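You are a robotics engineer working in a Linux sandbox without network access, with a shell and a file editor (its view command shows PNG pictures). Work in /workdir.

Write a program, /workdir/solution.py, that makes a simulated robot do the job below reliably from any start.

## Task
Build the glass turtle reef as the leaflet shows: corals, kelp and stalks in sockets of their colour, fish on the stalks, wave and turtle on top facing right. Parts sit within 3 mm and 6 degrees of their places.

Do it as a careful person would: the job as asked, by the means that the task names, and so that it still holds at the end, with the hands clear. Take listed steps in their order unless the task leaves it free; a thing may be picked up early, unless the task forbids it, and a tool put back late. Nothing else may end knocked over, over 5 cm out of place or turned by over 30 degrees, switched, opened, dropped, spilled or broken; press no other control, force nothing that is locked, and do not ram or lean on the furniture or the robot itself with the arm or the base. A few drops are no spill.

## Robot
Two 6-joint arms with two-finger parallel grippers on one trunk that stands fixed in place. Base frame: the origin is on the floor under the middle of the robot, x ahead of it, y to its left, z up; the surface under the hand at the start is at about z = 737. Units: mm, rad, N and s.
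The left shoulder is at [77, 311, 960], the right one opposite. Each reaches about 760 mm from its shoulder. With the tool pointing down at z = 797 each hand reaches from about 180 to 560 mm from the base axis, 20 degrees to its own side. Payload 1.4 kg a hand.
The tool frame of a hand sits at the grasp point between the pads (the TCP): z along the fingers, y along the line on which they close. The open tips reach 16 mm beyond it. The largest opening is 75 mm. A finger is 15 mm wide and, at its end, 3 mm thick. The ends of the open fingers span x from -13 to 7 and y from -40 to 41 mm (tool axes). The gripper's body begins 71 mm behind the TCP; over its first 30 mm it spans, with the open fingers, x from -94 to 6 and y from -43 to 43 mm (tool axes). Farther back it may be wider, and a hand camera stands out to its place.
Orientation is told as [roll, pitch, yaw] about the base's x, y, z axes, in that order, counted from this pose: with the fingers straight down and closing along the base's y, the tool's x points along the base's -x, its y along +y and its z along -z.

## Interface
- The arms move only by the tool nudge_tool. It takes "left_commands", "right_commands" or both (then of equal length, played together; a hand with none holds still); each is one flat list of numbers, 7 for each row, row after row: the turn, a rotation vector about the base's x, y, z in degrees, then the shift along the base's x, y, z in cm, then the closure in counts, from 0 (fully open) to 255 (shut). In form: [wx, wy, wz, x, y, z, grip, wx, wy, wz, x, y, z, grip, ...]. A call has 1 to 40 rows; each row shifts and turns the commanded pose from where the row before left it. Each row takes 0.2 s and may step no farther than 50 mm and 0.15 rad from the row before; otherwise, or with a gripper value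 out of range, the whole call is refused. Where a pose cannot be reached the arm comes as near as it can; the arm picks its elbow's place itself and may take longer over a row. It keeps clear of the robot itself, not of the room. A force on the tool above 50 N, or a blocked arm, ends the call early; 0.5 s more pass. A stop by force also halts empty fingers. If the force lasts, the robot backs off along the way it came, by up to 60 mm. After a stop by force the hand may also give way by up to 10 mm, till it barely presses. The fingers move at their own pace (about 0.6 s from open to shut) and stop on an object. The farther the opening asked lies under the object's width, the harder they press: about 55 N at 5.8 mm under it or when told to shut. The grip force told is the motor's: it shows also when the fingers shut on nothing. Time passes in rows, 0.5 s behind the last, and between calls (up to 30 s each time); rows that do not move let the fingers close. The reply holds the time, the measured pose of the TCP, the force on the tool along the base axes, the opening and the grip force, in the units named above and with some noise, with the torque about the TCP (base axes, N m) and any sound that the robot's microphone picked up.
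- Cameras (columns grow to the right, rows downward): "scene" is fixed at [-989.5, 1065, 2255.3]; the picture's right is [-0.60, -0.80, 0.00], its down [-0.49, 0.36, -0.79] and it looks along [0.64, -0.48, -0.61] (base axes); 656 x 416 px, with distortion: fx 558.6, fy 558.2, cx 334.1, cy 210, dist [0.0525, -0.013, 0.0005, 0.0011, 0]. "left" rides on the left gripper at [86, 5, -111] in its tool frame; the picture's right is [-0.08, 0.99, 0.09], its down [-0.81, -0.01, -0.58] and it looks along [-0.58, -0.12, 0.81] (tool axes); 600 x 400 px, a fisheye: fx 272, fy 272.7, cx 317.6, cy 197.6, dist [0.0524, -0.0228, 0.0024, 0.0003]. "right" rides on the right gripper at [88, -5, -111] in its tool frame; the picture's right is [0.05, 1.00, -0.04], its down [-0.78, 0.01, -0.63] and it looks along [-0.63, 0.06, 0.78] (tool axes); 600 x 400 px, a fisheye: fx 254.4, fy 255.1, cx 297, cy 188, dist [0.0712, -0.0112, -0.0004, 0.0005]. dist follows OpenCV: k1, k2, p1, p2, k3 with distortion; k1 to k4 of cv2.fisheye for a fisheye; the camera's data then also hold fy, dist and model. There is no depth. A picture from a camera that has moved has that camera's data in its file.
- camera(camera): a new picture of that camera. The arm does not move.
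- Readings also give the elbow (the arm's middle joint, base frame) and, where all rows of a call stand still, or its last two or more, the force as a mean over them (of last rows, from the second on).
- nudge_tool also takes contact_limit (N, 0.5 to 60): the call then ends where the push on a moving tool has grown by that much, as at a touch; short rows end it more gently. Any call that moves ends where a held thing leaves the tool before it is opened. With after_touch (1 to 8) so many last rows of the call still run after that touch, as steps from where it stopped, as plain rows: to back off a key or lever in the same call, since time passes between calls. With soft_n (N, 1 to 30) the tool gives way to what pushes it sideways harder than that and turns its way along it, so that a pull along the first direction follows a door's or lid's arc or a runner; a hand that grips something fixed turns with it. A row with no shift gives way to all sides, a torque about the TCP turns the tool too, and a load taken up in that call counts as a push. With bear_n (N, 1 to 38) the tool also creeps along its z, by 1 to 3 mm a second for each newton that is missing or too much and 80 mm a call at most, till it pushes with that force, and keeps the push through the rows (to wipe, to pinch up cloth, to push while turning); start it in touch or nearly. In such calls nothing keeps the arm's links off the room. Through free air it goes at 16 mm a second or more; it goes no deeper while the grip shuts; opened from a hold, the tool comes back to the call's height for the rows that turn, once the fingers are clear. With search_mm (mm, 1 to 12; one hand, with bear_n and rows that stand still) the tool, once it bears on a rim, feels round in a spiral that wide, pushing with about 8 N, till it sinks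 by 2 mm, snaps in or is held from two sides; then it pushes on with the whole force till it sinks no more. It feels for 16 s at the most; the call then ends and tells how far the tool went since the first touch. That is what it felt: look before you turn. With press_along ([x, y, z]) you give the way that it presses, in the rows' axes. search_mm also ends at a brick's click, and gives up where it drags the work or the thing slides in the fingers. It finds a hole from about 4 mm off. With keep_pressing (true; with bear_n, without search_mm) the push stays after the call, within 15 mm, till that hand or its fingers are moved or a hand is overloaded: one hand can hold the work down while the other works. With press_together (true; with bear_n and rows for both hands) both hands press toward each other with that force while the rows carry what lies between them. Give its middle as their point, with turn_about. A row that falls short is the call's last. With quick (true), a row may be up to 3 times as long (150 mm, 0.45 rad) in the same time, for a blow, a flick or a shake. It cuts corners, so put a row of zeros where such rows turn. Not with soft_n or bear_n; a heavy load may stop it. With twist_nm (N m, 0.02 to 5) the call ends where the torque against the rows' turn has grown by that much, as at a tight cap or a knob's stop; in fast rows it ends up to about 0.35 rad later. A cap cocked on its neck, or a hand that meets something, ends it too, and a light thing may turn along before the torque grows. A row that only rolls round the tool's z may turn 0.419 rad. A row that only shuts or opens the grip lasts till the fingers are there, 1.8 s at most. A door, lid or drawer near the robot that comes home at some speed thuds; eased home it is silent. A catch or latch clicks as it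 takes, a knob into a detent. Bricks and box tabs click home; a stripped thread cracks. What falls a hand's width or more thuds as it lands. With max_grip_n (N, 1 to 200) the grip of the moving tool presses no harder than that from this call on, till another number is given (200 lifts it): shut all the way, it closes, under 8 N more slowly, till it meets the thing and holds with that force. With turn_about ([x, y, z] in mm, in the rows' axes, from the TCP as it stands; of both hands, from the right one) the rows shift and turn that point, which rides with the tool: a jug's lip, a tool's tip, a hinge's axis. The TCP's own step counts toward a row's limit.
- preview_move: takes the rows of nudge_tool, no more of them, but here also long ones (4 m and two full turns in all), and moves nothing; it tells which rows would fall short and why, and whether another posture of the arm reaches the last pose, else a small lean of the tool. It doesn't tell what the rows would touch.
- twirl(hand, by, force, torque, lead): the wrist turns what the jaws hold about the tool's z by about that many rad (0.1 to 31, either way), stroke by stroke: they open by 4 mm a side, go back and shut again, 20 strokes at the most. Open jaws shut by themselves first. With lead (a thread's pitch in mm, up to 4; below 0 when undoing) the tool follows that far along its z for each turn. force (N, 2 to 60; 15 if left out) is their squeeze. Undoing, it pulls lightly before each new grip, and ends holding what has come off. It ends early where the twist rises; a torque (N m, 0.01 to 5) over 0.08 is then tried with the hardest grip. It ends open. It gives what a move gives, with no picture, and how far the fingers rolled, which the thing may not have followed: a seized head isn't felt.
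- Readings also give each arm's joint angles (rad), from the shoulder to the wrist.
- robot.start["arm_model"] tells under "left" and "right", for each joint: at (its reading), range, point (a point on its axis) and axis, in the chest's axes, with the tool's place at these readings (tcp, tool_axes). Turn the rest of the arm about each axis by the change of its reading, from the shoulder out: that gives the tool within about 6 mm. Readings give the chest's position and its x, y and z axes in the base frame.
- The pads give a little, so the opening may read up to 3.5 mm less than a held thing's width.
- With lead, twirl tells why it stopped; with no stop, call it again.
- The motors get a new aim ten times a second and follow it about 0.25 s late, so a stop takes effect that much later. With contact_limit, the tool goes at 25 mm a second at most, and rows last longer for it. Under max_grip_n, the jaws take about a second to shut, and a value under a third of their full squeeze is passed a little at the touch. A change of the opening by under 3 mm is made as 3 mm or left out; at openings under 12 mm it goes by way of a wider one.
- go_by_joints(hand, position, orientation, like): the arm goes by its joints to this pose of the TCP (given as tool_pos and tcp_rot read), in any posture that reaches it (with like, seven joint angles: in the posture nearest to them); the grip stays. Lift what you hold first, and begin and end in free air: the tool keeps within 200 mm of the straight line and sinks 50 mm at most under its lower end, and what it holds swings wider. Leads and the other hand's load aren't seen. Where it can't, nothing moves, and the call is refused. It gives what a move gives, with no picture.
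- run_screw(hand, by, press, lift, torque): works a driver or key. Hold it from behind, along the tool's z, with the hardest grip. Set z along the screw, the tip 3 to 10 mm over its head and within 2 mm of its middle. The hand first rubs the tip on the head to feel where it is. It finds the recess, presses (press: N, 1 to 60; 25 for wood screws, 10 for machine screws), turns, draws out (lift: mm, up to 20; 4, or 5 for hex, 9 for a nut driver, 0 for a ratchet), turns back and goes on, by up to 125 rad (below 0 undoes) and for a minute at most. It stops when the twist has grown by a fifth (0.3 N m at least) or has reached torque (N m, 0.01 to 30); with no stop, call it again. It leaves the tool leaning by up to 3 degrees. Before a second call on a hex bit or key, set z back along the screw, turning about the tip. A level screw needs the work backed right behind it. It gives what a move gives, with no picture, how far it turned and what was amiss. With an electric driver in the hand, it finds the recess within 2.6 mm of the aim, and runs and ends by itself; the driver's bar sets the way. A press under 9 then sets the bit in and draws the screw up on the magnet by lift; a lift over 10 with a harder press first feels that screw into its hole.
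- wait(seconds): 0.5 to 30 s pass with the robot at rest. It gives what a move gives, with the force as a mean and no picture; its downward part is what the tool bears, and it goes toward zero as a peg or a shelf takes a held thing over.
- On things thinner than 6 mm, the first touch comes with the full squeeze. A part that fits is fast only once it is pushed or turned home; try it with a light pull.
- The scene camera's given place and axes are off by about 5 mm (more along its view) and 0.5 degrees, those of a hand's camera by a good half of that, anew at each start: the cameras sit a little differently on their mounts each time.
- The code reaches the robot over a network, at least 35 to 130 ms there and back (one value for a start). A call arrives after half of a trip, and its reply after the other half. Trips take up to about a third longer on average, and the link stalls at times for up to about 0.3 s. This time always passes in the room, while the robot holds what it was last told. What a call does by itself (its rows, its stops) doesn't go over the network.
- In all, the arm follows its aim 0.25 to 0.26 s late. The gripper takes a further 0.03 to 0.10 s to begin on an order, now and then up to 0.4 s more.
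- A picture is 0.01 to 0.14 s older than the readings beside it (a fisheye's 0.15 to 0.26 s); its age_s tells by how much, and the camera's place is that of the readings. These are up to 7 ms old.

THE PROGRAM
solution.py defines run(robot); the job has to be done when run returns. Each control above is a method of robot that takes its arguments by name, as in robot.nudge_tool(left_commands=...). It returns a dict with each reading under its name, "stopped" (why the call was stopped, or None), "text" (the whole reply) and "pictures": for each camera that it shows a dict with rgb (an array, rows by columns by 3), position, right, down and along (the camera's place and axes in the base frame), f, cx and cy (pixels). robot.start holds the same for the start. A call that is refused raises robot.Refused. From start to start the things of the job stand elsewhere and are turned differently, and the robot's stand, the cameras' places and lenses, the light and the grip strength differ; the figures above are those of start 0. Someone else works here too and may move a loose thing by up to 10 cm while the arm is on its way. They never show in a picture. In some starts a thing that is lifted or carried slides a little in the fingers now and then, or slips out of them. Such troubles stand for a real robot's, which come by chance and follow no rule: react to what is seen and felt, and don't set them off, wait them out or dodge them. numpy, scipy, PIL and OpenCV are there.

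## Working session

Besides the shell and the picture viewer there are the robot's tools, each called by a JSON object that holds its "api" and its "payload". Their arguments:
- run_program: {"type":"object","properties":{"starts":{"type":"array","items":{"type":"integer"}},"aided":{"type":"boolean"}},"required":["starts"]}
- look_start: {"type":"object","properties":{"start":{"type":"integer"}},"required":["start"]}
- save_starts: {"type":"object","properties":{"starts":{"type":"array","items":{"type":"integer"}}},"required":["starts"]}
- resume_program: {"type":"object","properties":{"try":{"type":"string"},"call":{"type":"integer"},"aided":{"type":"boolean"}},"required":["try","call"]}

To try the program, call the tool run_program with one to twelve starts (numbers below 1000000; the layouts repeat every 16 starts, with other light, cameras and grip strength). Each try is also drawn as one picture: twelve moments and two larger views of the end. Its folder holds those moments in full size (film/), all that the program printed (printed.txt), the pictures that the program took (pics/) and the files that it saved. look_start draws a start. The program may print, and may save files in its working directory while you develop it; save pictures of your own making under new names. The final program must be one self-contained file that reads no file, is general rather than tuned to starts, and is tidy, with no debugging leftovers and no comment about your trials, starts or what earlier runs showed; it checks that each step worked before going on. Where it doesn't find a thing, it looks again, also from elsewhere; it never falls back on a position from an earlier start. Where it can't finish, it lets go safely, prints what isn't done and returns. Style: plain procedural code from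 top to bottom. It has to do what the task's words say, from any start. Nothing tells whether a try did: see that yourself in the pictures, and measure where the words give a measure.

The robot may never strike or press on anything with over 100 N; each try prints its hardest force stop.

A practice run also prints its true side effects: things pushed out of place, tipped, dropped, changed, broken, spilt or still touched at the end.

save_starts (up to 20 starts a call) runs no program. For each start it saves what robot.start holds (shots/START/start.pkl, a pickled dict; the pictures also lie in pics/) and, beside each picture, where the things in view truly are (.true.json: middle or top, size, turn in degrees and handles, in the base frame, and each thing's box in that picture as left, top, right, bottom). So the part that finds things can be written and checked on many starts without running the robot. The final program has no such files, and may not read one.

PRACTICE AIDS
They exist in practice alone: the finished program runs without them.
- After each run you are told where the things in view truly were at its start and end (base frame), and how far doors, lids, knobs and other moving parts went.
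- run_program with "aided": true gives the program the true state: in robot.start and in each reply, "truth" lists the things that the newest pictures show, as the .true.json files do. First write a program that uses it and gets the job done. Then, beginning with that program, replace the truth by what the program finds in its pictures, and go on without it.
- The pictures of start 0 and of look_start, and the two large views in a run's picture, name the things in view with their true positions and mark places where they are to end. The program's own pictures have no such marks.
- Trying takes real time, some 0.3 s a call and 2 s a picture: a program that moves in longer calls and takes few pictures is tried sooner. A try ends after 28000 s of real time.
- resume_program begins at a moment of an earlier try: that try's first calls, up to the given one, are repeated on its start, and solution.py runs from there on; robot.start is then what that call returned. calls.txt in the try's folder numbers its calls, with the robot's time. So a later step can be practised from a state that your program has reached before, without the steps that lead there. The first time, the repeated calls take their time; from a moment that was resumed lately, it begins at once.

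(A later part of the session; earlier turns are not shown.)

```bash
cd /workdir && cat src/a_geom.py src/b_kit.py src/b_parts.py src/c_state.py
```

```text
from functools import lru_cache
from itertools import islice

import cv2
import numpy as np
from scipy import ndimage
from scipy.linalg import block_diag
from scipy.optimize import linear_sum_assignment
from scipy.spatial import ConvexHull, cKDTree
from scipy.spatial.transform import Rotation

# ---------------------------------------------------------------- poses (4 x 4, mm)

HANDS = ("left", "right")
DOWN = np.diag([-1.0, 1.0, -1.0])
EX, EY, EZ = np.eye(3)


def unit(v):
    return v / (np.linalg.norm(v, axis=-1, keepdims=True) + 1e-12)


def turn(vector):
    vector = np.array(vector, float)
    return cv2.Rodrigues(vector)[0] if vector.ndim == 1 else Rotation.from_rotvec(vector).as_matrix()


def turn_vector(matrix):
    return Rotation.from_matrix(matrix).as_rotvec()


def pose(axes=None, place=(0, 0, 0)):
    axes = np.eye(3) if axes is None else np.asarray(axes)
    place = np.asarray(place, float)
    out = np.zeros(np.broadcast_shapes(axes.shape[:-2], place.shape[:-1]) + (4, 4))
    out[..., :3, :3] = axes
    out[..., :3, 3] = place
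    out[..., 3, 3] = 1
    return out


def inverse(t):
    return np.linalg.inv(t)


def apply(t, points):
    """The points as seen from outside a pose, or from outside each of many poses."""
    turned = np.asarray(points, t.dtype) @ np.swapaxes(t[..., :3, :3], -1, -2)
    return turned + (t[:3, 3] if t.ndim == 2 else t[..., None, :3, 3])


def shifted(t, by):
    out = np.array(t)
    out[..., :3, 3] += by
    return out


def nudged(t, step):
    """The pose turned about its own origin by step[:3] and shifted by step[3:], both in outer axes."""
    return pose(turn(step[..., :3]) @ t[..., :3, :3], t[..., :3, 3] + step[..., 3:6])


def difference(a, b):
    """The step that nudges b into a."""
    return np.r_[turn_vector(a[:3, :3] @ b[:3, :3].T), a[:3, 3] - b[:3, 3]]


def wrap(angle):
    return (angle + np.pi) % (2 * np.pi) - np.pi


def tool_axes(yaw, lean):
    """Fingers that close on a level line and lean from straight down toward the heading yaw."""
    yaw, lean = np.broadcast_arrays(np.asarray(yaw, float), np.asarray(lean, float))
    y = np.stack([-np.sin(yaw), np.cos(yaw), 0 * yaw], -1)
    z = np.stack([np.cos(yaw) * np.sin(lean), np.sin(yaw) * np.sin(lean), -np.cos(lean)], -1)
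    return np.stack([np.cross(y, z), y, z], -1)


# ---------------------------------------------------------------- the arms

ARM_FOOT = {"left": np.array([60.0, 300.0, 960.0]), "right": np.array([60.0, -300.0, 960.0])}
LINKS = np.array([[0, 0, 0], [20, 0, 0], [0, 0, 264], [-60, 0, 245], [0, 0, 74], [0, 0, 0], [44, 0, 166.3]], float)
AXES = np.array([EZ, EY, EY, EY, -EX, EZ])
JOINT_LOW = np.array([-2.0, -1.45, 0.55, -1.47, -1.45, -1.98])
JOINT_HIGH = np.array([2.0, 1.98, 2.8, 1.47, 1.45, 1.98])


def arm_chain(hand, q):
    """The poses of the six links and of the tool."""
    links = [pose(None, ARM_FOOT[hand])]
    for j in range(6):
        links.append(links[-1] @ pose(turn(AXES[j] * q[..., j, None]), LINKS[j]))
    return links[1:] + [links[-1] @ pose(None, LINKS[6])]


def arm_joints(hand, t):
    """Joint angles for tool poses, and how far (rad) they stay inside their ranges; below 0 is out of reach."""
    x, z = t[..., :3, 0], t[..., :3, 2]
    wrist = t[..., :3, 3] - LINKS[6, 0] * x - LINKS[6, 2] * z - ARM_FOOT[hand]
    q1 = np.arctan2(wrist[..., 1], wrist[..., 0])
    out = np.stack([np.cos(q1), np.sin(q1), 0 * q1], -1)
    side = np.cross(EZ, out)
    slope = np.arctan2((z * out).sum(-1), z[..., 2]) % (2 * np.pi)
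    q5 = np.arcsin(np.clip((z * side).sum(-1), -1, 1))
    ahead = np.hypot(wrist[..., 0], wrist[..., 1]) - LINKS[1, 0] - LINKS[4, 2] * np.sin(slope)
    up = wrist[..., 2] - LINKS[4, 2] * np.cos(slope)
    upper, fore = LINKS[2, 2], np.linalg.norm(LINKS[3])
    cosine = (ahead ** 2 + up ** 2 - upper ** 2 - fore ** 2) / (2 * upper * fore)
    bend = np.arccos(np.clip(cosine, -1, 1))
    q2 = np.arctan2(ahead, up) - np.arctan2(fore * np.sin(bend), upper + fore * np.cos(bend))
    q3 = bend - np.arctan2(LINKS[3, 0], LINKS[3, 2])
    x0 = out * np.cos(slope)[..., None] - EZ * np.sin(slope)[..., None]
    q6 = np.arctan2((np.cross(x0, x) * z).sum(-1), (x0 * x).sum(-1))
    q = np.stack([q1, q2, q3, slope - q2 - q3, q5, q6], -1)
    room = np.minimum(q - JOINT_LOW, JOINT_HIGH - q).min(-1) - np.maximum(cosine - 1, 0)
    return q, room


# ---------------------------------------------------------------- cameras


def camera_pose(picture):
    axes = np.column_stack([picture["right"], picture["down"], picture["along"]])
    return pose(Rotation.from_matrix(axes).as_matrix(), picture["position"])


def project(lens, points):
    """Pixels of points given in the camera's axes."""
    k = lens["dist"]
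    x, y, z = points[..., 0], points[..., 1], points[..., 2]
    if lens["model"] == "fisheye":
        r = np.hypot(x, y) + 1e-9
        angle = np.minimum(np.arctan2(r, z), 1.7)
        a2 = angle * angle
        gain = angle * (1 + a2 * (k[0] + a2 * (k[1] + a2 * (k[2] + a2 * k[3])))) / r
        u, v = x * gain, y * gain
    else:
        x, y = x / np.maximum(z, 1), y / np.maximum(z, 1)
        r2 = np.minimum(x * x + y * y, 1.5)
        gain = 1 + r2 * (k[0] + r2 * (k[1] + r2 * k[4]))
        u = x * gain + 2 * k[2] * x * y + k[3] * (r2 + 2 * x * x)
        v = y * gain + k[2] * (r2 + 2 * y * y) + 2 * k[3] * x * y
    return np.stack([lens["f"] * u + lens["cx"], lens["fy"] * v + lens["cy"]], -1)


def rays(lens, pixels):
    """Unit directions, in the camera's axes, through pixels of a fisheye."""
    k = lens["dist"]
    pixels = np.asarray(pixels, float)
    u, v = (pixels[..., 0] - lens["cx"]) / lens["f"], (pixels[..., 1] - lens["cy"]) / lens["fy"]
    r = np.hypot(u, v) + 1e-9
    angle = r
    for _ in range(8):
        a2 = angle * angle
        angle = r / (1 + a2 * (k[0] + a2 * (k[1] + a2 * (k[2] + a2 * k[3]))))
    return np.stack([u / r * np.sin(angle), v / r * np.sin(angle), np.cos(angle)], -1)


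def sample(image, pixels):
    """The image between its pixels; 0 outside."""
    flat = np.asarray(pixels, np.float32).reshape(-1, 2)
    count = len(flat)
    grid = np.zeros((count // 512 + 1, 512, 2), np.float32)
    grid.reshape(-1, 2)[:count] = flat
    values = cv2.remap(image, grid, None, cv2.INTER_LINEAR)
    return values.reshape((-1,) + image.shape[2:])[:count].reshape(np.shape(pixels)[:-1] + image.shape[2:])


# ---------------------------------------------------------------- the kit
# Board frame: origin on the mat under the middle between the racks, x away from the robot, y to its left.
# These are the kit's proportions; its size and place are measured at each start.

COLOURS = dict(mat=(81, 80, 80), table=(168, 165, 162), wood=(188, 142, 96), sand=(226, 214, 188),
               label=(212, 203, 178), hole=(60, 45, 30), gold=(150, 102, 36), teal=(72, 178, 170),
               orange=(222, 130, 76), green=(78, 147, 66), purple=(145, 87, 172), pink=(222, 118, 164),
               yellow=(230, 205, 82))
SOCKETS = np.array([
    (67.30, 0.83), (63.37, 32.97), (51.00, 63.77), (28.33, 87.49), (-3.67, 93.43),
    (-31.61, 76.34), (-48.42, 48.64), (-56.41, 16.35), (-56.29, -17.18), (-48.15, -49.25),
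    (-31.16, -76.80), (-3.15, -93.54), (28.86, -87.22), (51.25, -63.17), (63.54, -32.33)])
RINGS = "teal orange green purple teal orange pink yellow yellow pink purple teal orange green purple".split()
RACK_HOLES = np.array([(x, y) for x in (-66.0, 0.0, 66.0) for y in (-265, -215, -165, 165, 215, 265)])
RACK_TOP, BASE_TOP, TABLE_TOP = 17.1, 19.6, -9.5
RACK_ENTRIES, SOCKET_ENTRIES = np.insert(RACK_HOLES, 2, RACK_TOP, 1), np.insert(SOCKETS, 2, BASE_TOP, 1)
MAT = (-197.8, 103.9, -292.4, 292.6)
RACKS = [(-80.9, 81.6, 150.0, 280.4), (-80.9, 81.6, -280.4, -150.0)]
MOUND_SLOT = np.array([5.0, 0.0, 40.2])
WAVE_STAND = np.array([-146.05, 80.25, 18.9])
TURTLE_STAND = np.array([-146.0, -70.6, 18.9])
FISH_STANDS = np.array([(-136.3, y, 7.4) for y in (250.3, 179.2, -189.8)])
LEAFLET_FOOT, LEAFLET_HEIGHT = 108.0, 240.0
BASE_RADII = np.array([77.3, 109.5])
CLEATS = [(-79.3, 0.0, 180.0), (-57.5, 81.5, 145.0), (5.0, 115.5, 90.0), (67.5, 81.5, 35.0),
          (-57.5, -81.5, -145.0), (5.0, -115.5, -90.0), (67.5, -81.5, -35.0)]
CLEAT_SIZE = (5.5, 11.3, 7.5)


def board_edges():
    """Points on the board's sharp edges: place, outward direction, inner and outer colour, strictness."""
    rows = []

    def oval(middle, radii, count, inner, outer, strict):
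        for a in np.arange(count) * 2 * np.pi / count:
            way = np.array([np.cos(a), np.sin(a)])
            rows.append(np.r_[middle + np.r_[way * radii, 0], unit(way / radii), 0,
                              COLOURS[inner], COLOURS[outer], strict])

    def frame(middle, half, gap, inner, outer, strict, yaw=0.0):
        axes = turn(EZ * np.radians(yaw)).T
        for k in (0, 1):
            count = max(2, round(2 * half[1 - k] / gap) - 1)
            for side in (-1, 1):
                for along in np.linspace(-1, 1, count + 2)[1:-1]:
                    rows.append(np.r_[middle + axes[k] * side * half[k] + axes[1 - k] * along * half[1 - k],
                                      axes[k] * side, COLOURS[inner], COLOURS[outer], strict])

    def slab(box, z, *look):
        frame(np.array([sum(box[:2]) / 2, sum(box[2:]) / 2, z]), ((box[1] - box[0]) / 2, (box[3] - box[2]) / 2), *look)

    for place, colour in zip(SOCKETS, RINGS):
        oval(np.r_[place, BASE_TOP], 10.66, 20, colour, "sand", 0.8)
    oval(np.r_[MOUND_SLOT[:2], BASE_TOP], BASE_RADII, 64, "sand", "mat", 0.1)
    for rack in RACKS:
        slab(rack, RACK_TOP, 6, "wood", "mat", 0.2)
    slab(MAT, 0, 9, "mat", "table", 0.2)
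    slab((-195.5, -180.0, 198.1, 284.1), 0, 6, "label", "mat", 0.7)
    slab((-43.9, -34.5, -13.3, 13.3), BASE_TOP, 4, "gold", "sand", 0.7)
    frame(WAVE_STAND, (18.8, 17.1), 5, "wood", "mat", 0.2)
    frame(WAVE_STAND, (7.85, 5.0), 3, "hole", "wood", 0.2)
    frame(MOUND_SLOT, (7.57, 4.71), 3, "hole", "sand", 0.6)
    return np.array(rows)


EDGES = board_edges()


# ---------------------------------------------------------------- the parts
# Each part is a few convex pieces in a frame of its own: origin at its foot, z up, x the way it faces.
# A piece has a colour and a weight that tells how closely it follows the true outline.

WOOD_HUE = 33
# For each colour: its usual hue and saturation, how far a pixel's hue may be off, and the least share of that saturation.
HUES = dict(red=(8, 0.6, 12, 0.72), orange=(21, 0.7, 11, 0.72), yellow=(45, 0.68, 12, 0.72), green=(100, 0.52, 32, 0.48),
            teal=(158, 0.35, 32, 0.33), purple=(294, 0.42, 38, 0.48), pink=(-10, 0.45, 23, 0.38))
BALL = 1.02 * np.array([(np.sqrt(1 - z * z) * np.cos(2.4 * k), np.sqrt(1 - z * z) * np.sin(2.4 * k), z)
                        for k, z in enumerate(np.linspace(-0.99, 0.99, 90))])


def box_corners(low, high):
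    return np.array([(x, y, z) for x in (low[0], high[0]) for y in (low[1], high[1]) for z in (low[2], high[2])], float)


def block(x, y, bottom, top):
    return box_corners((-x, -y, bottom), (x, y, top))


def drum(*rims):
    """A round body through these rims: radius (or the two radii of an oval) and height."""
    angles = np.arange(20) * np.pi / 10
    return np.vstack([np.c_[np.c_[np.cos(angles), np.sin(angles)] * r, np.full(20, z)] for r, z in rims])


def egg(*middle_and_radii):
    return BALL * middle_and_radii[3:] + middle_and_radii[:3]


def limb(*eggs):
    return [np.r_[egg(*a), egg(*b)] for a, b in zip(eggs, eggs[1:])]


def pieces(colour, weight, *bodies):
    return [dict(hull=body[ConvexHull(body).vertices], colour=colour, weight=weight) for body in bodies]


def coral(colour, weight, *crown):
    return (pieces(colour, 1, drum((3.8, 0), (3.8, 12.6)), drum((8.4, 12.6), (8.4, 20)))
            + pieces(colour, weight, *crown))


def turtle():
    flippers = (limb((16.1, 16.4, 20.8, 4.2, 4.2, 2.7), (17.3, 27.2, 19.8, 5.4, 5.4, 2.1),
                     (12, 37.9, 18.6, 4.8, 4.8, 1), (0, 46.6, 16.2, 1.2, 1.2, 0.7))
                + limb((-18.9, 12.9, 19.1, 5.1, 5.1, 1.6), (-27.7, 19.6, 16.4, 2, 2, 0.8)))
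    return pieces("green", 1, block(5.2, 3.6, 0, 12), block(9, 8, 12, 15), egg(0.2, 0, 22.4, 23.1, 18, 8.2),
                  egg(28.8, 0, 25.4, 8.8, 5.4, 5.8), *flippers, *(flipper * (1, -1, 1) for flipper in flippers))


def fish():
    tail = np.r_[box_corners((-14.5, -1.5, 14.6), (-14, 1.5, 18.6)), box_corners((-19.2, -1, 11.3), (-19, 1, 21.7))]
    return pieces("red", 1, drum((7.1, 0), (7.1, 9.1)), egg(0, 0, 16.6, 14.5, 7.4, 8), tail)


def wave():
    body = limb((-0.7, 0, 23.6, 8.7, 11.5, 4), (-6, 0, 34.6, 10, 15, 10), (-13.2, 0, 50, 8.6, 20, 8.6),
                (-14.8, 0, 64.1, 7.5, 21.5, 7.5), (-12.5, 0, 76.4, 6.2, 23, 6.2), (-3.4, 0, 89.1, 5, 23.5, 5),
                (8.2, 0, 94.5, 4.7, 22.3, 4.7), (22.4, 0, 94.3, 4, 20.3, 4), (33.1, 0, 88.2, 4, 16.5, 4),
                (36.6, 0, 78.3, 3, 14.5, 3), (32.2, 0, 68.5, 1.5, 10, 1.5), (25.1, 0, 68.7, 1, 4, 1))
    return (pieces("glass", 1, block(4.2, 7.3, 0, 15.6), block(10.3, 11.6, 15.6, 22.2), *body)
            + pieces("white", 0, block(10.6, 9.4, -17, 0) + SADDLE))


def saddle_creases():
    """Points on the edges of the wave's white saddle: place, direction and the normals of the two faces."""
    rows = []
    for k in range(4):
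        out, along = turn(EZ * k * np.pi / 2).T[:2]
        for half, side in (((10.6, 9.4, 0), out), ((5.4, 3.8, 0), EZ)):
            for t in np.linspace(-0.85, 0.85, int(1.5 * half[0])):
                rows.append(np.r_[SADDLE + (out + t * along) * half, along, EZ, side])
        rows += [np.r_[SADDLE + (out + along) * (10.6, 9.4, 0) - EZ * down, EZ, out, along] for down in range(1, 11)]
    return np.array(rows)


STALK_LENGTH = 62.4
SADDLE = np.array([3.75, 0.0, 111.3])
CREASES = saddle_creases()
SHAPES = dict(
    anemone=coral("pink", 0.1, drum((6.5, 20), (10.5, 37), (6, 42))),
    brain=coral("yellow", 1, egg(0, 0, 27.7, 11.1, 11.1, 10.6)),
    staghorn=coral("orange", 0, drum((3, 20), (9.9, 42), (4, 48.2))),
    sponge=coral("purple", 0.1, drum((8, 20), (8.8, 39), (6, 46.5))),
    kelp=coral("green", 0.05, drum((3, 20), (7, 35), (7, 52), (3, 68.7))),
    stalk=pieces("teal", 1, drum((3.78, 0), (3.78, STALK_LENGTH))),
    fish=fish(), wave=wave(), turtle=turtle())
PEGS = ("anemone", "brain", "staghorn", "sponge", "stalk", "kelp")


def core_points(shape):
    """Points well inside a part's coloured pieces."""
    random, points = np.random.default_rng(0), []
    for piece in shape:
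        if piece["colour"] == shape[0]["colour"]:
            hull, middle = piece["hull"], piece["hull"].mean(0)
            ends = random.choice(hull, (2, int(np.sqrt(ConvexHull(hull).area))))
            mixed = ends[0] + (ends[1] - ends[0]) * random.uniform(0, 0.5, (ends.shape[1], 1))
            inset = np.clip(1 - 4.5 / np.ptp(hull, axis=0), 0.3, 0.9) if piece["weight"] == 1 else (0.4, 0.4, 0.9)
            points.append(middle + (mixed - middle) * inset)
    return random.permutation(np.vstack(points))[:110]


CORES = {kind: core_points(shape) for kind, shape in SHAPES.items()}
FIXTURES = ([box_corners((x0, y0, 0), (x1, y1, z)) for (x0, x1, y0, y1), z in zip([MAT] + RACKS, (0, RACK_TOP, RACK_TOP))]
            + [drum((r, z)) + EX * MOUND_SLOT[0] for r, z in ((BASE_RADII + 1, BASE_TOP), (35, 28), (30, 35), (25, MOUND_SLOT[2]))]
            + [apply(pose(turn(EZ * np.radians(yaw)), (x, y, 0)), block(*CLEAT_SIZE[:2], 0, CLEAT_SIZE[2])) for x, y, yaw in CLEATS]
            + [block(18.8, 17.1, 0, 0) + WAVE_STAND, block(12.5, 13.5, 0, 0) + TURTLE_STAND]
            + [drum((r, z)) + place for place in FISH_STANDS for r, z in ((10.5, 0), (3.6, 7.3))])
DEPTHS = dict(dict.fromkeys(PEGS, 12.6), stalk=14.0, fish=9.0, wave=15.6, turtle=12.0)


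def leaflet():
    """The leaflet's steps in their order: each part, and where its foot enters and which way it faces."""
    pegs = [(kind, pose(None, SOCKET_ENTRIES[k])) for kind in PEGS for k in np.argsort(-SOCKETS[:, 0])
            if RINGS[k] == SHAPES[kind][0]["colour"]]
    top = BASE_TOP - DEPTHS["stalk"] + STALK_LENGTH
    fishes = [("fish", pose(turn(EZ * np.radians(yaw)), np.r_[SOCKETS[k], top])) for k, yaw in ((0, 90), (4, 180), (11, 0))]
    mound = pose(turn(-EZ * np.pi / 2), MOUND_SLOT)
    return pegs + fishes + [("wave", mound), ("turtle", mound @ pose(None, SADDLE - EZ * DEPTHS["wave"]))]


# ---------------------------------------------------------------- where the hands truly are
# The readings come from the motors. Every hand picture of the board tells the camera's true pose, and all
# of them together tell the board's place and size and each arm's joint zeros, footing and camera seat.

JOB = {}
ARM = {}
PLAY = np.radians([0.07, 0.0, 0.0, 0.0, 0.06, 0.05])
ARM_SPREAD = np.r_[np.radians([0.5, 0.5, 0.6, 2.5, 2.5, 3.0]), np.radians([0.3, 1.0, 0.3]), 5, 4, 5,
                   np.radians([0.25] * 3), 2.5, 2.5, 2.5]
SLOT = {"left": slice(5, 23), "right": slice(23, 41)}


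def read_pose(hand):
    reading = JOB["reading"]
    return pose(Rotation.from_euler("xyz", reading[hand + "_tcp_rot"]).as_matrix() @ DOWN, reading[hand + "_tool_pos"])


def other_hand(hand):
    return HANDS[hand == HANDS[0]]


def opening(hand):
    return JOB["reading"][hand + "_opening"]


def size():
    return JOB["fit"][4]


def begin(robot):
    usual = np.r_[470.0, 0.0, 755.0, 0.0, 1.0, np.zeros(36)]
    JOB.update(robot=robot, reading=robot.start, fit=usual.copy(), usual=usual, sightings=[],
               failures=[], hues=dict(HUES), random=np.random.default_rng(0),
               things=[dict(kind=kind, pose=None, hand=None, spot=None, goal=None, vague=False) for kind, _ in leaflet()],
               spread=np.r_[300.0, 300.0, 20.0, 1.0, 0.04, ARM_SPREAD, ARM_SPREAD])
    for hand in HANDS:
        now, lens = read_pose(hand), robot.start["pictures"][hand]
        pixels = np.indices(lens["rgb"].shape[:2])[::-1].transpose(1, 2, 0)
        ARM[hand] = dict(command=now, grip=0, slack=np.zeros(6), held=None, last=None, colours=dict(mat=[], sand=[], wood=[]),
                         seat=inverse(now) @ camera_pose(lens), lens=lens, rays=rays(lens, pixels))


def board_from_base(hand=None, fit=None):
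    fit = JOB["fit"] if fit is None else fit
    footing = nudged(np.eye(4), fit[SLOT[hand]][6:12]) if hand else np.eye(4)
    return footing @ inverse(pose(turn(EZ * fit[3]), fit[:3]))


def camera_seat(hand, fit=None):
    return nudged(ARM[hand]["seat"], (JOB["fit"] if fit is None else fit)[SLOT[hand]][12:18])


def joint_errors(hand, q, fit=None):
    """What the joints' zeros and the sag under the arm's weight add to their readings."""
    slope = q[..., 1] + q[..., 2] + q[..., 3]
    sag = np.zeros(np.shape(q))
    sag[..., 1] = 0.005 * np.sin(q[..., 1])
    sag[..., 3] = 0.011 * np.sin(slope) * np.cos(q[..., 4])
    sag[..., 4] = 0.003 * np.cos(slope) * np.sin(q[..., 4])
    return sag + (JOB["fit"] if fit is None else fit)[SLOT[hand]][:6]


def true_pose(hand, q, fit=None):
    return board_from_base(hand, fit) @ arm_chain(hand, q + joint_errors(hand, q, fit))[-1]


def motor_joints(hand, tools):
    """Joint readings that bring the tool to poses on the board, and the room left in the joints' ranges."""
    q = arm_joints(hand, inverse(board_from_base(hand)) @ tools)[0]
    q = q - joint_errors(hand, q)
    return q, np.minimum(q - JOINT_LOW, JOINT_HIGH - q).min(-1)


def local_error(hand, tool):
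    """What the last picture showed beyond the fit, fading with the way from there."""
    if ARM[hand]["last"] is None:
        return np.zeros(6)
    there, error = ARM[hand]["last"]
    way = difference(tool, there)
    return error * np.exp(-(np.linalg.norm(way[3:]) / 120) ** 2 - (np.linalg.norm(way[:3]) / 0.6) ** 2)


def tool_now(hand):
    tool = true_pose(hand, arm_joints(hand, read_pose(hand))[0] + ARM[hand]["slack"])
    return nudged(tool, local_error(hand, tool))


def wobble(hand, q):
    """The covariance of what the fit can't foretell of a camera's pose."""
    camera = true_pose(hand, q) @ camera_seat(hand)
    steps = np.array([difference(true_pose(hand, q + e) @ camera_seat(hand), camera)
                      for e in np.diag(np.radians([0.07, 0.05, 0.05, 0.07, 0.07, 0.08]))])
    return steps.T @ steps + np.diag([0.0006] * 3 + [0.25] * 3) ** 2


def sighting_error(sighting, fit):
    seen = pose(sighting["camera"][:3, :3], sighting["camera"][:3, 3] * fit[4] / sighting["size"])
    return difference(true_pose(sighting["hand"], sighting["q"], fit) @ camera_seat(sighting["hand"], fit), seen)


def sighting_slopes(sighting):
    slopes, error = np.zeros((6, 41)), sighting_error(sighting, JOB["fit"])
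    for k in [*range(5), *range(41)[SLOT[sighting["hand"]]]]:
        slopes[:, k] = (sighting_error(sighting, JOB["fit"] + 1e-5 * np.eye(41)[k]) - error) / 1e-5
    return slopes


def refit():
    few = len(JOB["sightings"]) < 12
    for _ in range(3 if few else 1):
        stiffness = np.diag(JOB["spread"] ** -2.0)
        pull = stiffness @ (JOB["fit"] - JOB["usual"])
        for sighting in JOB["sightings"]:
            if few or "slopes" not in sighting:
                sighting["slopes"] = sighting_slopes(sighting)
            error = sighting_error(sighting, JOB["fit"])
            weight = sighting["weight"] / (1 if few else 1 + error @ sighting["weight"] @ error / 30)
            stiffness += sighting["slopes"].T @ weight @ sighting["slopes"]
            pull += sighting["slopes"].T @ weight @ error
        JOB["doubt"] = np.linalg.inv(stiffness)
        JOB["fit"] = JOB["fit"] - JOB["doubt"] @ pull
```

```bash
cd /workdir && cat src/d_see.py src/f_move.py
```

```text
# ---------------------------------------------------------------- pictures

OPPONENT = np.array([[1, -1, 0], [0.5, 0.5, -1], [0.2, 0.2, 0.2]], np.float32).T
FINGER_EDGE = np.array([(7, 19.0, -45), (7, 6.5, -15.5), (7, 1.4, 13), (7, -0.5, 13),
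                        (-4, -0.5, 13), (-18, -0.2, -1), (-38, 1.1, -21)])
FINGER_HULLS = [[(7, -0.5, 14.3), (7, 3, 14.3), (-8, -0.5, 14.3), (-8, 3, 14.3), (8, -1, -16), (8, 7, -16), (-36, -1, -16)],
                [(8, 7, -15), (8, -1, -15), (-36, -1, -16), (8, 21, -45), (8, 27, -62), (-95, -1, -46),
                 (8, -1, -75), (8, 27, -75), (-95, -1, -75)]]
WRIST_HULLS = [box_corners((-80, -36, -150), (-8, 36, -80)), box_corners((-80, -36, -250), (-8, 36, -150)),
               box_corners((-10, -20, -130), (102, 20, -94))]
PLATFORM = box_corners((-300, -445, 0), (162, 445, 853))


def tone(rgb):
    return np.log(np.asarray(rgb, np.float32) + 12) @ OPPONENT


def paint(mask, lens, hulls, value=1):
    """Fills in convex bodies that are given in the camera's axes."""
    for hull in hulls:
        if (hull[:, 2] > 0.1 * np.linalg.norm(hull, axis=1)).all():
            cv2.fillConvexPoly(mask, cv2.convexHull((project(lens, hull) * 8).round().astype(np.int32)), value, shift=3)
    return mask


def hand_hulls(gap):
    fingers = [(np.array(hull) + EY * gap / 2) * (1, side, 1) for hull in FINGER_HULLS for side in (-1, 1)]
    return fingers + [box_corners((-95, y, -90), (9, y + 24, -47)) for y in (-48, -24, 0, 24)]


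def open_sight(hand, lens):
    """The pixels of a hand's camera that its own gripper and the lens's rim leave free."""
    rows, columns = np.indices(lens["rgb"].shape[:2])
    hidden = (np.hypot(columns - lens["cx"], rows - lens["cy"]) > 1.1 * lens["f"]).astype(np.uint8)
    seat = inverse(camera_seat(hand))
    hulls = hand_hulls(opening(hand)) + WRIST_HULLS[:1]
    return 1 - cv2.dilate(paint(hidden, lens, [apply(seat, hull) for hull in hulls]), np.ones((3, 3)))


def past_platform(view):
    """The pixels that look past the robot's own platform."""
    camera = inverse(board_from_base()) @ view["camera"]
    normal = np.cross(PLATFORM[-1] - camera[:3, 3], EY) @ camera[:3, :3]
    return (ARM[view["hand"]]["rays"] @ unit(normal) > 0.02) | (camera[2, 3] < PLATFORM[-1, 2])


def peak(values, index):
    """Where between its neighbours each row's value at index peaks."""
    index = np.clip(index, 1, values.shape[1] - 2)
    a, b, c = (values[np.arange(len(index)), index + k] for k in (-1, 0, 1))
    return index + np.clip(0.5 * (a - c) / np.minimum(a - 2 * b + c, -1e-6), -1, 1)


def find_board_edges(view, camera, free, reach):
    """For the model's edge points that show: the point, the pixel where its edge is seen, and the edge's normal."""
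    points, outward, back = EDGES[:, :3] * size(), EDGES[:, 3:6], inverse(camera)
    pixels = project(view, apply(back, points))
    along = unit(project(view, apply(back, points + np.cross(EZ, outward))) - pixels)
    normal = along[:, ::-1] * (1, -1)
    spread = ((project(view, apply(back, points + outward)) - pixels) * normal).sum(1)
    normal *= np.sign(spread)[:, None]
    steps = np.arange(-reach - 2, reach + 2.01, 0.5)
    grid = pixels[:, None] + normal[:, None] * steps[:, None]
    profile = sum(sample(view["image"], grid + along[:, None] * k) for k in (-1, 0, 1)) / 3
    visible = sample(free, grid) > 0.99
    wanted = tone(EDGES[:, 6:9]) - tone(EDGES[:, 9:12])
    change = tone(profile[:, :-8]) - tone(profile[:, 8:])
    match = (change * unit(wanted)[:, None]).sum(2)
    good = (match > EDGES[:, 12:13] * np.linalg.norm(change, axis=2)) & visible[:, :-8] & visible[:, 8:]
    good &= match > 0.25 * np.linalg.norm(wanted, axis=1)[:, None]
    slope = np.linalg.norm(profile[:, 2:-6] - profile[:, 6:-2], axis=2)
    good &= slope >= ndimage.maximum_filter1d(slope, 3, axis=1, mode="constant", cval=1e9)
    score = good * slope * np.exp(-0.5 * (steps[4:-4] / reach) ** 2)
    offset = steps[4] + 0.5 * peak(slope, score.argmax(1))
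    expected = visible[:, len(steps) // 2] & (abs(spread) > 0.3)
    found = expected & (score.max(1) > 8)
    return points[found], (pixels + normal * offset[:, None])[found], normal[found], expected.sum()


def edge_misses(view, camera, points, pixels, normals):
    """How many pixels each point lies off its edge, and how that changes as the point shifts."""
    local = apply(inverse(camera), points + np.r_[np.zeros((1, 3)), 0.01 * np.eye(3)][:, None])
    miss = ((project(view, local) - pixels) * normals).sum(-1)
    return miss[0], (miss[1:] - miss[0]).T / 0.01


def fit_camera(view, camera, guess, doubt, free, reaches):
    """Lays the board's edges on the picture. Gives the pose, how firmly they hold it, and how many fit of how many."""
    hold = np.linalg.inv(doubt)
    for reach in reaches:
        points, pixels, normals, expected = find_board_edges(view, camera, free, reach)
        for _ in range(4):
            miss, slope = edge_misses(view, camera, points, pixels, normals)
            slopes = -np.c_[np.cross(points - camera[:3, 3], slope), slope]
            weight = 1 / (1 + (miss / (0.3 * reach)) ** 2) ** 2 / (0.2 * reach) ** 2
            firmness = slopes.T @ (slopes * weight[:, None])
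            pull = slopes.T @ (weight * miss) + hold @ difference(camera, guess)
            camera = nudged(camera, -np.linalg.solve(firmness + hold, pull))
    return camera, firmness, (abs(miss) < 0.7).sum(), expected


def search_camera(view, guess, doubt, free):
    """Finds the board from a rough guess: ever narrower draws of poses, scored by the colours they expect."""
    flat = np.array([(x, y, 0) for x in range(-185, 100, 28) for y in range(-280, 290, 28)], float)
    on_rack = (abs(flat[:, 0]) < RACKS[0][1]) & (abs(flat[:, 1]) > RACKS[0][2])
    on_base = np.linalg.norm((flat[:, :2] - MOUND_SLOT[:2]) / BASE_RADII, axis=1) < 1
    flat[:, 2] = RACK_TOP * (on_rack | on_base)
    names = np.where(on_rack, "wood", np.where(on_base, "sand", "mat"))
    edges = EDGES[::3]
    wanted = tone(np.r_[[COLOURS[name] for name in names], edges[:, 6:9], edges[:, 9:12]]) * (1, 1, 1.5)
    random, middle, scatter = np.random.default_rng(0), np.zeros(6), doubt
    for count, blur in ((9000, 9), (2500, 7), (1200, 5), (800, 4), (600, 3), (600, 2), (600, 1.5), (600, 1.5)):
        apart = edges[:, 3:6] * np.where(edges[:, 12:13] > 0.5, 2.5, 2 * blur)
        points = np.r_[flat, edges[:, :3] - apart, edges[:, :3] + apart] * size()
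        image = tone(cv2.GaussianBlur(view["image"], (0, 0), blur)) * np.float32((1, 1, 1.5))
        steps = random.multivariate_normal(middle, scatter, count, method="cholesky")
        scores = []
        for part in np.array_split(steps, count // 300):
            axes = Rotation.from_rotvec(part[:, :3]).as_matrix() @ guess[:3, :3]
            pixels = project(view, ((points - guess[:3, 3] - part[:, None, 3:]) @ axes).astype(np.float32))
            shown = sample(free, pixels)[..., None]
            total = shown.sum(1, keepdims=True) + 1e-3
            a, b = ((c - (c * shown).sum(1, keepdims=True) / total) * shown for c in (sample(image, pixels), wanted))
            alike = (a * b).sum((1, 2)) / np.sqrt((a * a).sum((1, 2)) * (b * b).sum((1, 2)) + 1e-6)
            scores.append(alike * np.minimum(total.ravel() / (0.4 * len(points)), 1))
        best = steps[np.argsort(-np.concatenate(scores))[:30]]
        middle = best[:10].mean(0)
        scatter = 1.3 * np.cov(best.T) + 0.03 * scatter
    return nudged(guess, middle)


def look(hand, touching=False):
    """Takes a picture and works out from the board in it where the camera, and so the tool, truly is."""
    view = dict(JOB["robot"].camera(camera=hand)["pictures"][hand], hand=hand, gap=opening(hand), size=size())
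    view["image"] = view["rgb"].astype(np.float32)
    view["sight"] = open_sight(hand, view)
    q = arm_joints(hand, camera_pose(view) @ inverse(ARM[hand]["seat"]))[0] + ARM[hand]["slack"]
    foretold = true_pose(hand, q)
    guess = foretold @ camera_seat(hand)
    sighting = dict(hand=hand, q=q, camera=guess, size=size())
    slopes, loose = sighting_slopes(sighting), wobble(hand, q)
    doubt = slopes @ JOB["doubt"] @ slopes.T + loose * (9 if touching else 2)
    view.update(camera=guess, other=dict(tool=tool_now(other_hand(hand)), gap=opening(other_hand(hand))))
    view["sight"] *= past_platform(view)
    free = free_sight(view)
    unsure = np.trace(doubt[:3, :3]) > 0.02 ** 2 or np.trace(doubt[3:, 3:]) > 6 ** 2
    for searching in (True,) if unsure else (False, True):
        wide = doubt if unsure or not searching else 16 * doubt
        first = search_camera(view, guess, wide, free) if searching else guess
        camera, firmness, fitting, expected = fit_camera(view, first, guess, wide, free,
                                                         (12, 8, 5, 3, 2) if searching else (6, 3, 2))
        view["located"] = fitting > max(0.35 * expected, 100 if unsure else 25)
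        if view["located"] or expected < 60:
            break
    view["camera"] = camera if view["located"] else nudged(foretold, local_error(hand, foretold)) @ camera_seat(hand)
    view["tool"] = view["camera"] @ inverse(camera_seat(hand))
    note("look", hand, "%d/%d" % (fitting, expected), "S" * searching, difference(view["tool"], foretold) * [57, 57, 57, 1, 1, 1], "" if view["located"] else "NOT LOCATED")  # DEV
    if view["located"]:
        if not touching:
            noise = np.linalg.inv(firmness + 0.01 * np.linalg.inv(doubt))
            JOB["sightings"].append(dict(sighting, camera=camera, weight=np.linalg.inv(loose + noise)))
            refit()
        ARM[hand]["last"] = (view["tool"], difference(camera @ inverse(camera_seat(hand)), true_pose(hand, q)))
    follow_load(hand)
    balance(view)
    keep_view(view)  # DEV
    return view


def seat_camera(hand, views):
    """Finds from the fingers' outlines where the camera sits on the hand."""
    pairs = zip(FINGER_EDGE, FINGER_EDGE[1:], (10, 10, 0, 2, 8, 6))
    edge = np.array([np.r_[a + (b - a) * t, unit(b - a)] for a, b, n in pairs for t in np.linspace(0, 1, n + 2)[1:-1]])
    seat, bloom = camera_seat(hand), 0.4
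    for reach in (9, 4, 3):
        misses, slopes = [], []
        for view in views:
            for side in (-1, 1):
                points = (edge[:, :3] + EY * view["gap"] / 2) * (1, side, 1)
                pixels = project(view, apply(inverse(seat), points))
                ahead = project(view, apply(inverse(seat), points + 0.1 * side * edge[:, 3:] * (1, side, 1)))
                normals = unit(ahead - pixels)[:, ::-1] * (-1, 1)
                steps = np.arange(-reach - 1, reach + 1.01, 0.5)
                profile = sample(view["rgb"].astype(np.float32).mean(2), pixels[:, None] + normals[:, None] * steps[:, None])
                rise = profile[:, 4:] - profile[:, :-4]
                seen = pixels + normals * (steps[2] + 0.5 * peak(rise, rise.argmax(1)))[:, None]
                miss, slope = edge_misses(view, seat, points, seen, normals)
                clear = (rise.max(1) > 22) & (profile[:, 0] < 0.6 * profile[:, -1])
                misses.append(miss[clear])
                slopes.append(-np.c_[slope, np.ones(len(slope))][clear])
        miss, slopes, step = np.concatenate(misses) - bloom, np.vstack(slopes), np.zeros(4)
        for _ in range(6):
            weight = 1 / (1 + ((miss + slopes @ step) / (0.2 * reach)) ** 2)
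            step = -np.linalg.solve(slopes.T @ (slopes * weight[:, None]) + np.diag([0.2, 0.2, 0.2, 5]),
                                    slopes.T @ (weight * miss))
        seat, bloom = shifted(seat, step[:3]), bloom + step[3]
    note("seat", hand, seat[:3, 3] - ARM[hand]["seat"][:3, 3], "kin", JOB["fit"][SLOT[hand]][15:18], "bloom %.2f" % bloom, len(miss), "%.2f" % np.median(abs(miss)))  # DEV
    if (abs(miss) < 0.7).sum() > 60:
        JOB["usual"][SLOT[hand]][15:18] = seat[:3, 3] - ARM[hand]["seat"][:3, 3]
        JOB["spread"][SLOT[hand]][15:18] = 0.3, 0.15, 0.4
        refit()


# ---------------------------------------------------------------- moving


def counts(gap):
    return float(np.clip(round(255 - gap * 3.375), 0, 255))


def follow_load(hand):
    """Keeps the pose of what a hand holds up to date, and notices when it has slipped out."""
    thing = ARM[hand]["held"]
    if thing and opening(hand) < min(3.5, 0.5 * thing["width"]):
        note("DROPPED", thing["kind"], thing["pose"][:3, 3])  # DEV
        ARM[hand]["held"] = None
        lose(thing)
    elif thing:
        thing["pose"] = tool_now(hand) @ thing["seat"]


def play(hand, path, rest=1, **options):
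    """Runs through poses of the motors, one a row; True if the hand was not stopped on the way."""
    arm = ARM[hand]
    path = list(path) or [arm["command"]]
    path += [path[-1]] * rest
    for first in range(0, len(path), 40):
        rows, q = [], arm_joints(hand, read_pose(hand))[0]
        for aim in path[first:first + 40]:
            step = difference(aim, arm["command"])
            rows += [*np.degrees(step[:3]).round(4), *(step[3:] / 10).round(4), arm["grip"]]
            arm["command"] = aim
        JOB["reading"] = JOB["robot"].nudge_tool(**{hand + "_commands": [float(v) for v in rows]}, **options)
        arm["slack"] = np.clip(arm["slack"] + q - arm_joints(hand, read_pose(hand))[0], -PLAY, PLAY)
        lag = difference(arm["command"], read_pose(hand))
        note(" move", hand, len(rows) // 7, "at", tool_now(hand)[:3, 3], "lag", lag[3:], "%.1f" % np.degrees(np.linalg.norm(lag[:3])), "F", JOB["reading"][hand + "_wrist_force"], "gap", opening(hand), JOB["reading"][hand + "_grasp_force"], JOB["reading"]["stopped"] or "", extra_text(JOB["reading"]))  # DEV
        follow_load(hand)
        if JOB["reading"]["stopped"] or "out of reach" in JOB["reading"]["text"] or np.linalg.norm(lag[3:]) > 25:
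            arm["command"] = read_pose(hand)
            return False
    return True


def motor_pose(hand, tool):
    """The pose to command so that the tool truly gets to this pose on the board."""
    q = motor_joints(hand, nudged(tool, -local_error(hand, tool)))[0]
    link = arm_joints(hand, read_pose(hand))[0] + ARM[hand]["slack"]
    return arm_chain(hand, q - np.clip(ARM[hand]["slack"] + 3 * (link - q), -PLAY, PLAY))[-1]


def line(a, b, stride, twist=0.1):
    """Poses from a (left out) to b, at most stride mm and twist rad apart."""
    way = difference(b, a)
    count = int(max(1, np.ceil(np.linalg.norm(way[3:]) / stride), np.ceil(np.linalg.norm(way[:3]) / twist)))
    return [nudged(a, way * k / count) for k in range(1, count + 1)]


def glide(hand, tool, stride=10.0, rest=1, **options):
    """A straight move to a pose on the board."""
    return play(hand, line(ARM[hand]["command"], motor_pose(hand, tool), stride), rest, **options)


def settle(hand, tool, spot, within):
    """Leads the command on past the joints' friction, till the spot that rides with the tool is where it should be."""
    rider = apply(inverse(tool), spot)
    for k in range(5):
        miss = spot - apply(tool_now(hand), rider)
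        step = board_from_base(hand)[:3, :3].T @ np.clip(0.8 * miss, -2.5, 2.5)
        if np.linalg.norm(miss * (1, 1, 0.7)) < within or k == 4 or not play(hand, [shifted(ARM[hand]["command"], step)]):
            return np.linalg.norm(miss)


def grip(hand, gap, **options):
    ARM[hand]["grip"] = counts(gap)
    return play(hand, [], 2, **options)
```

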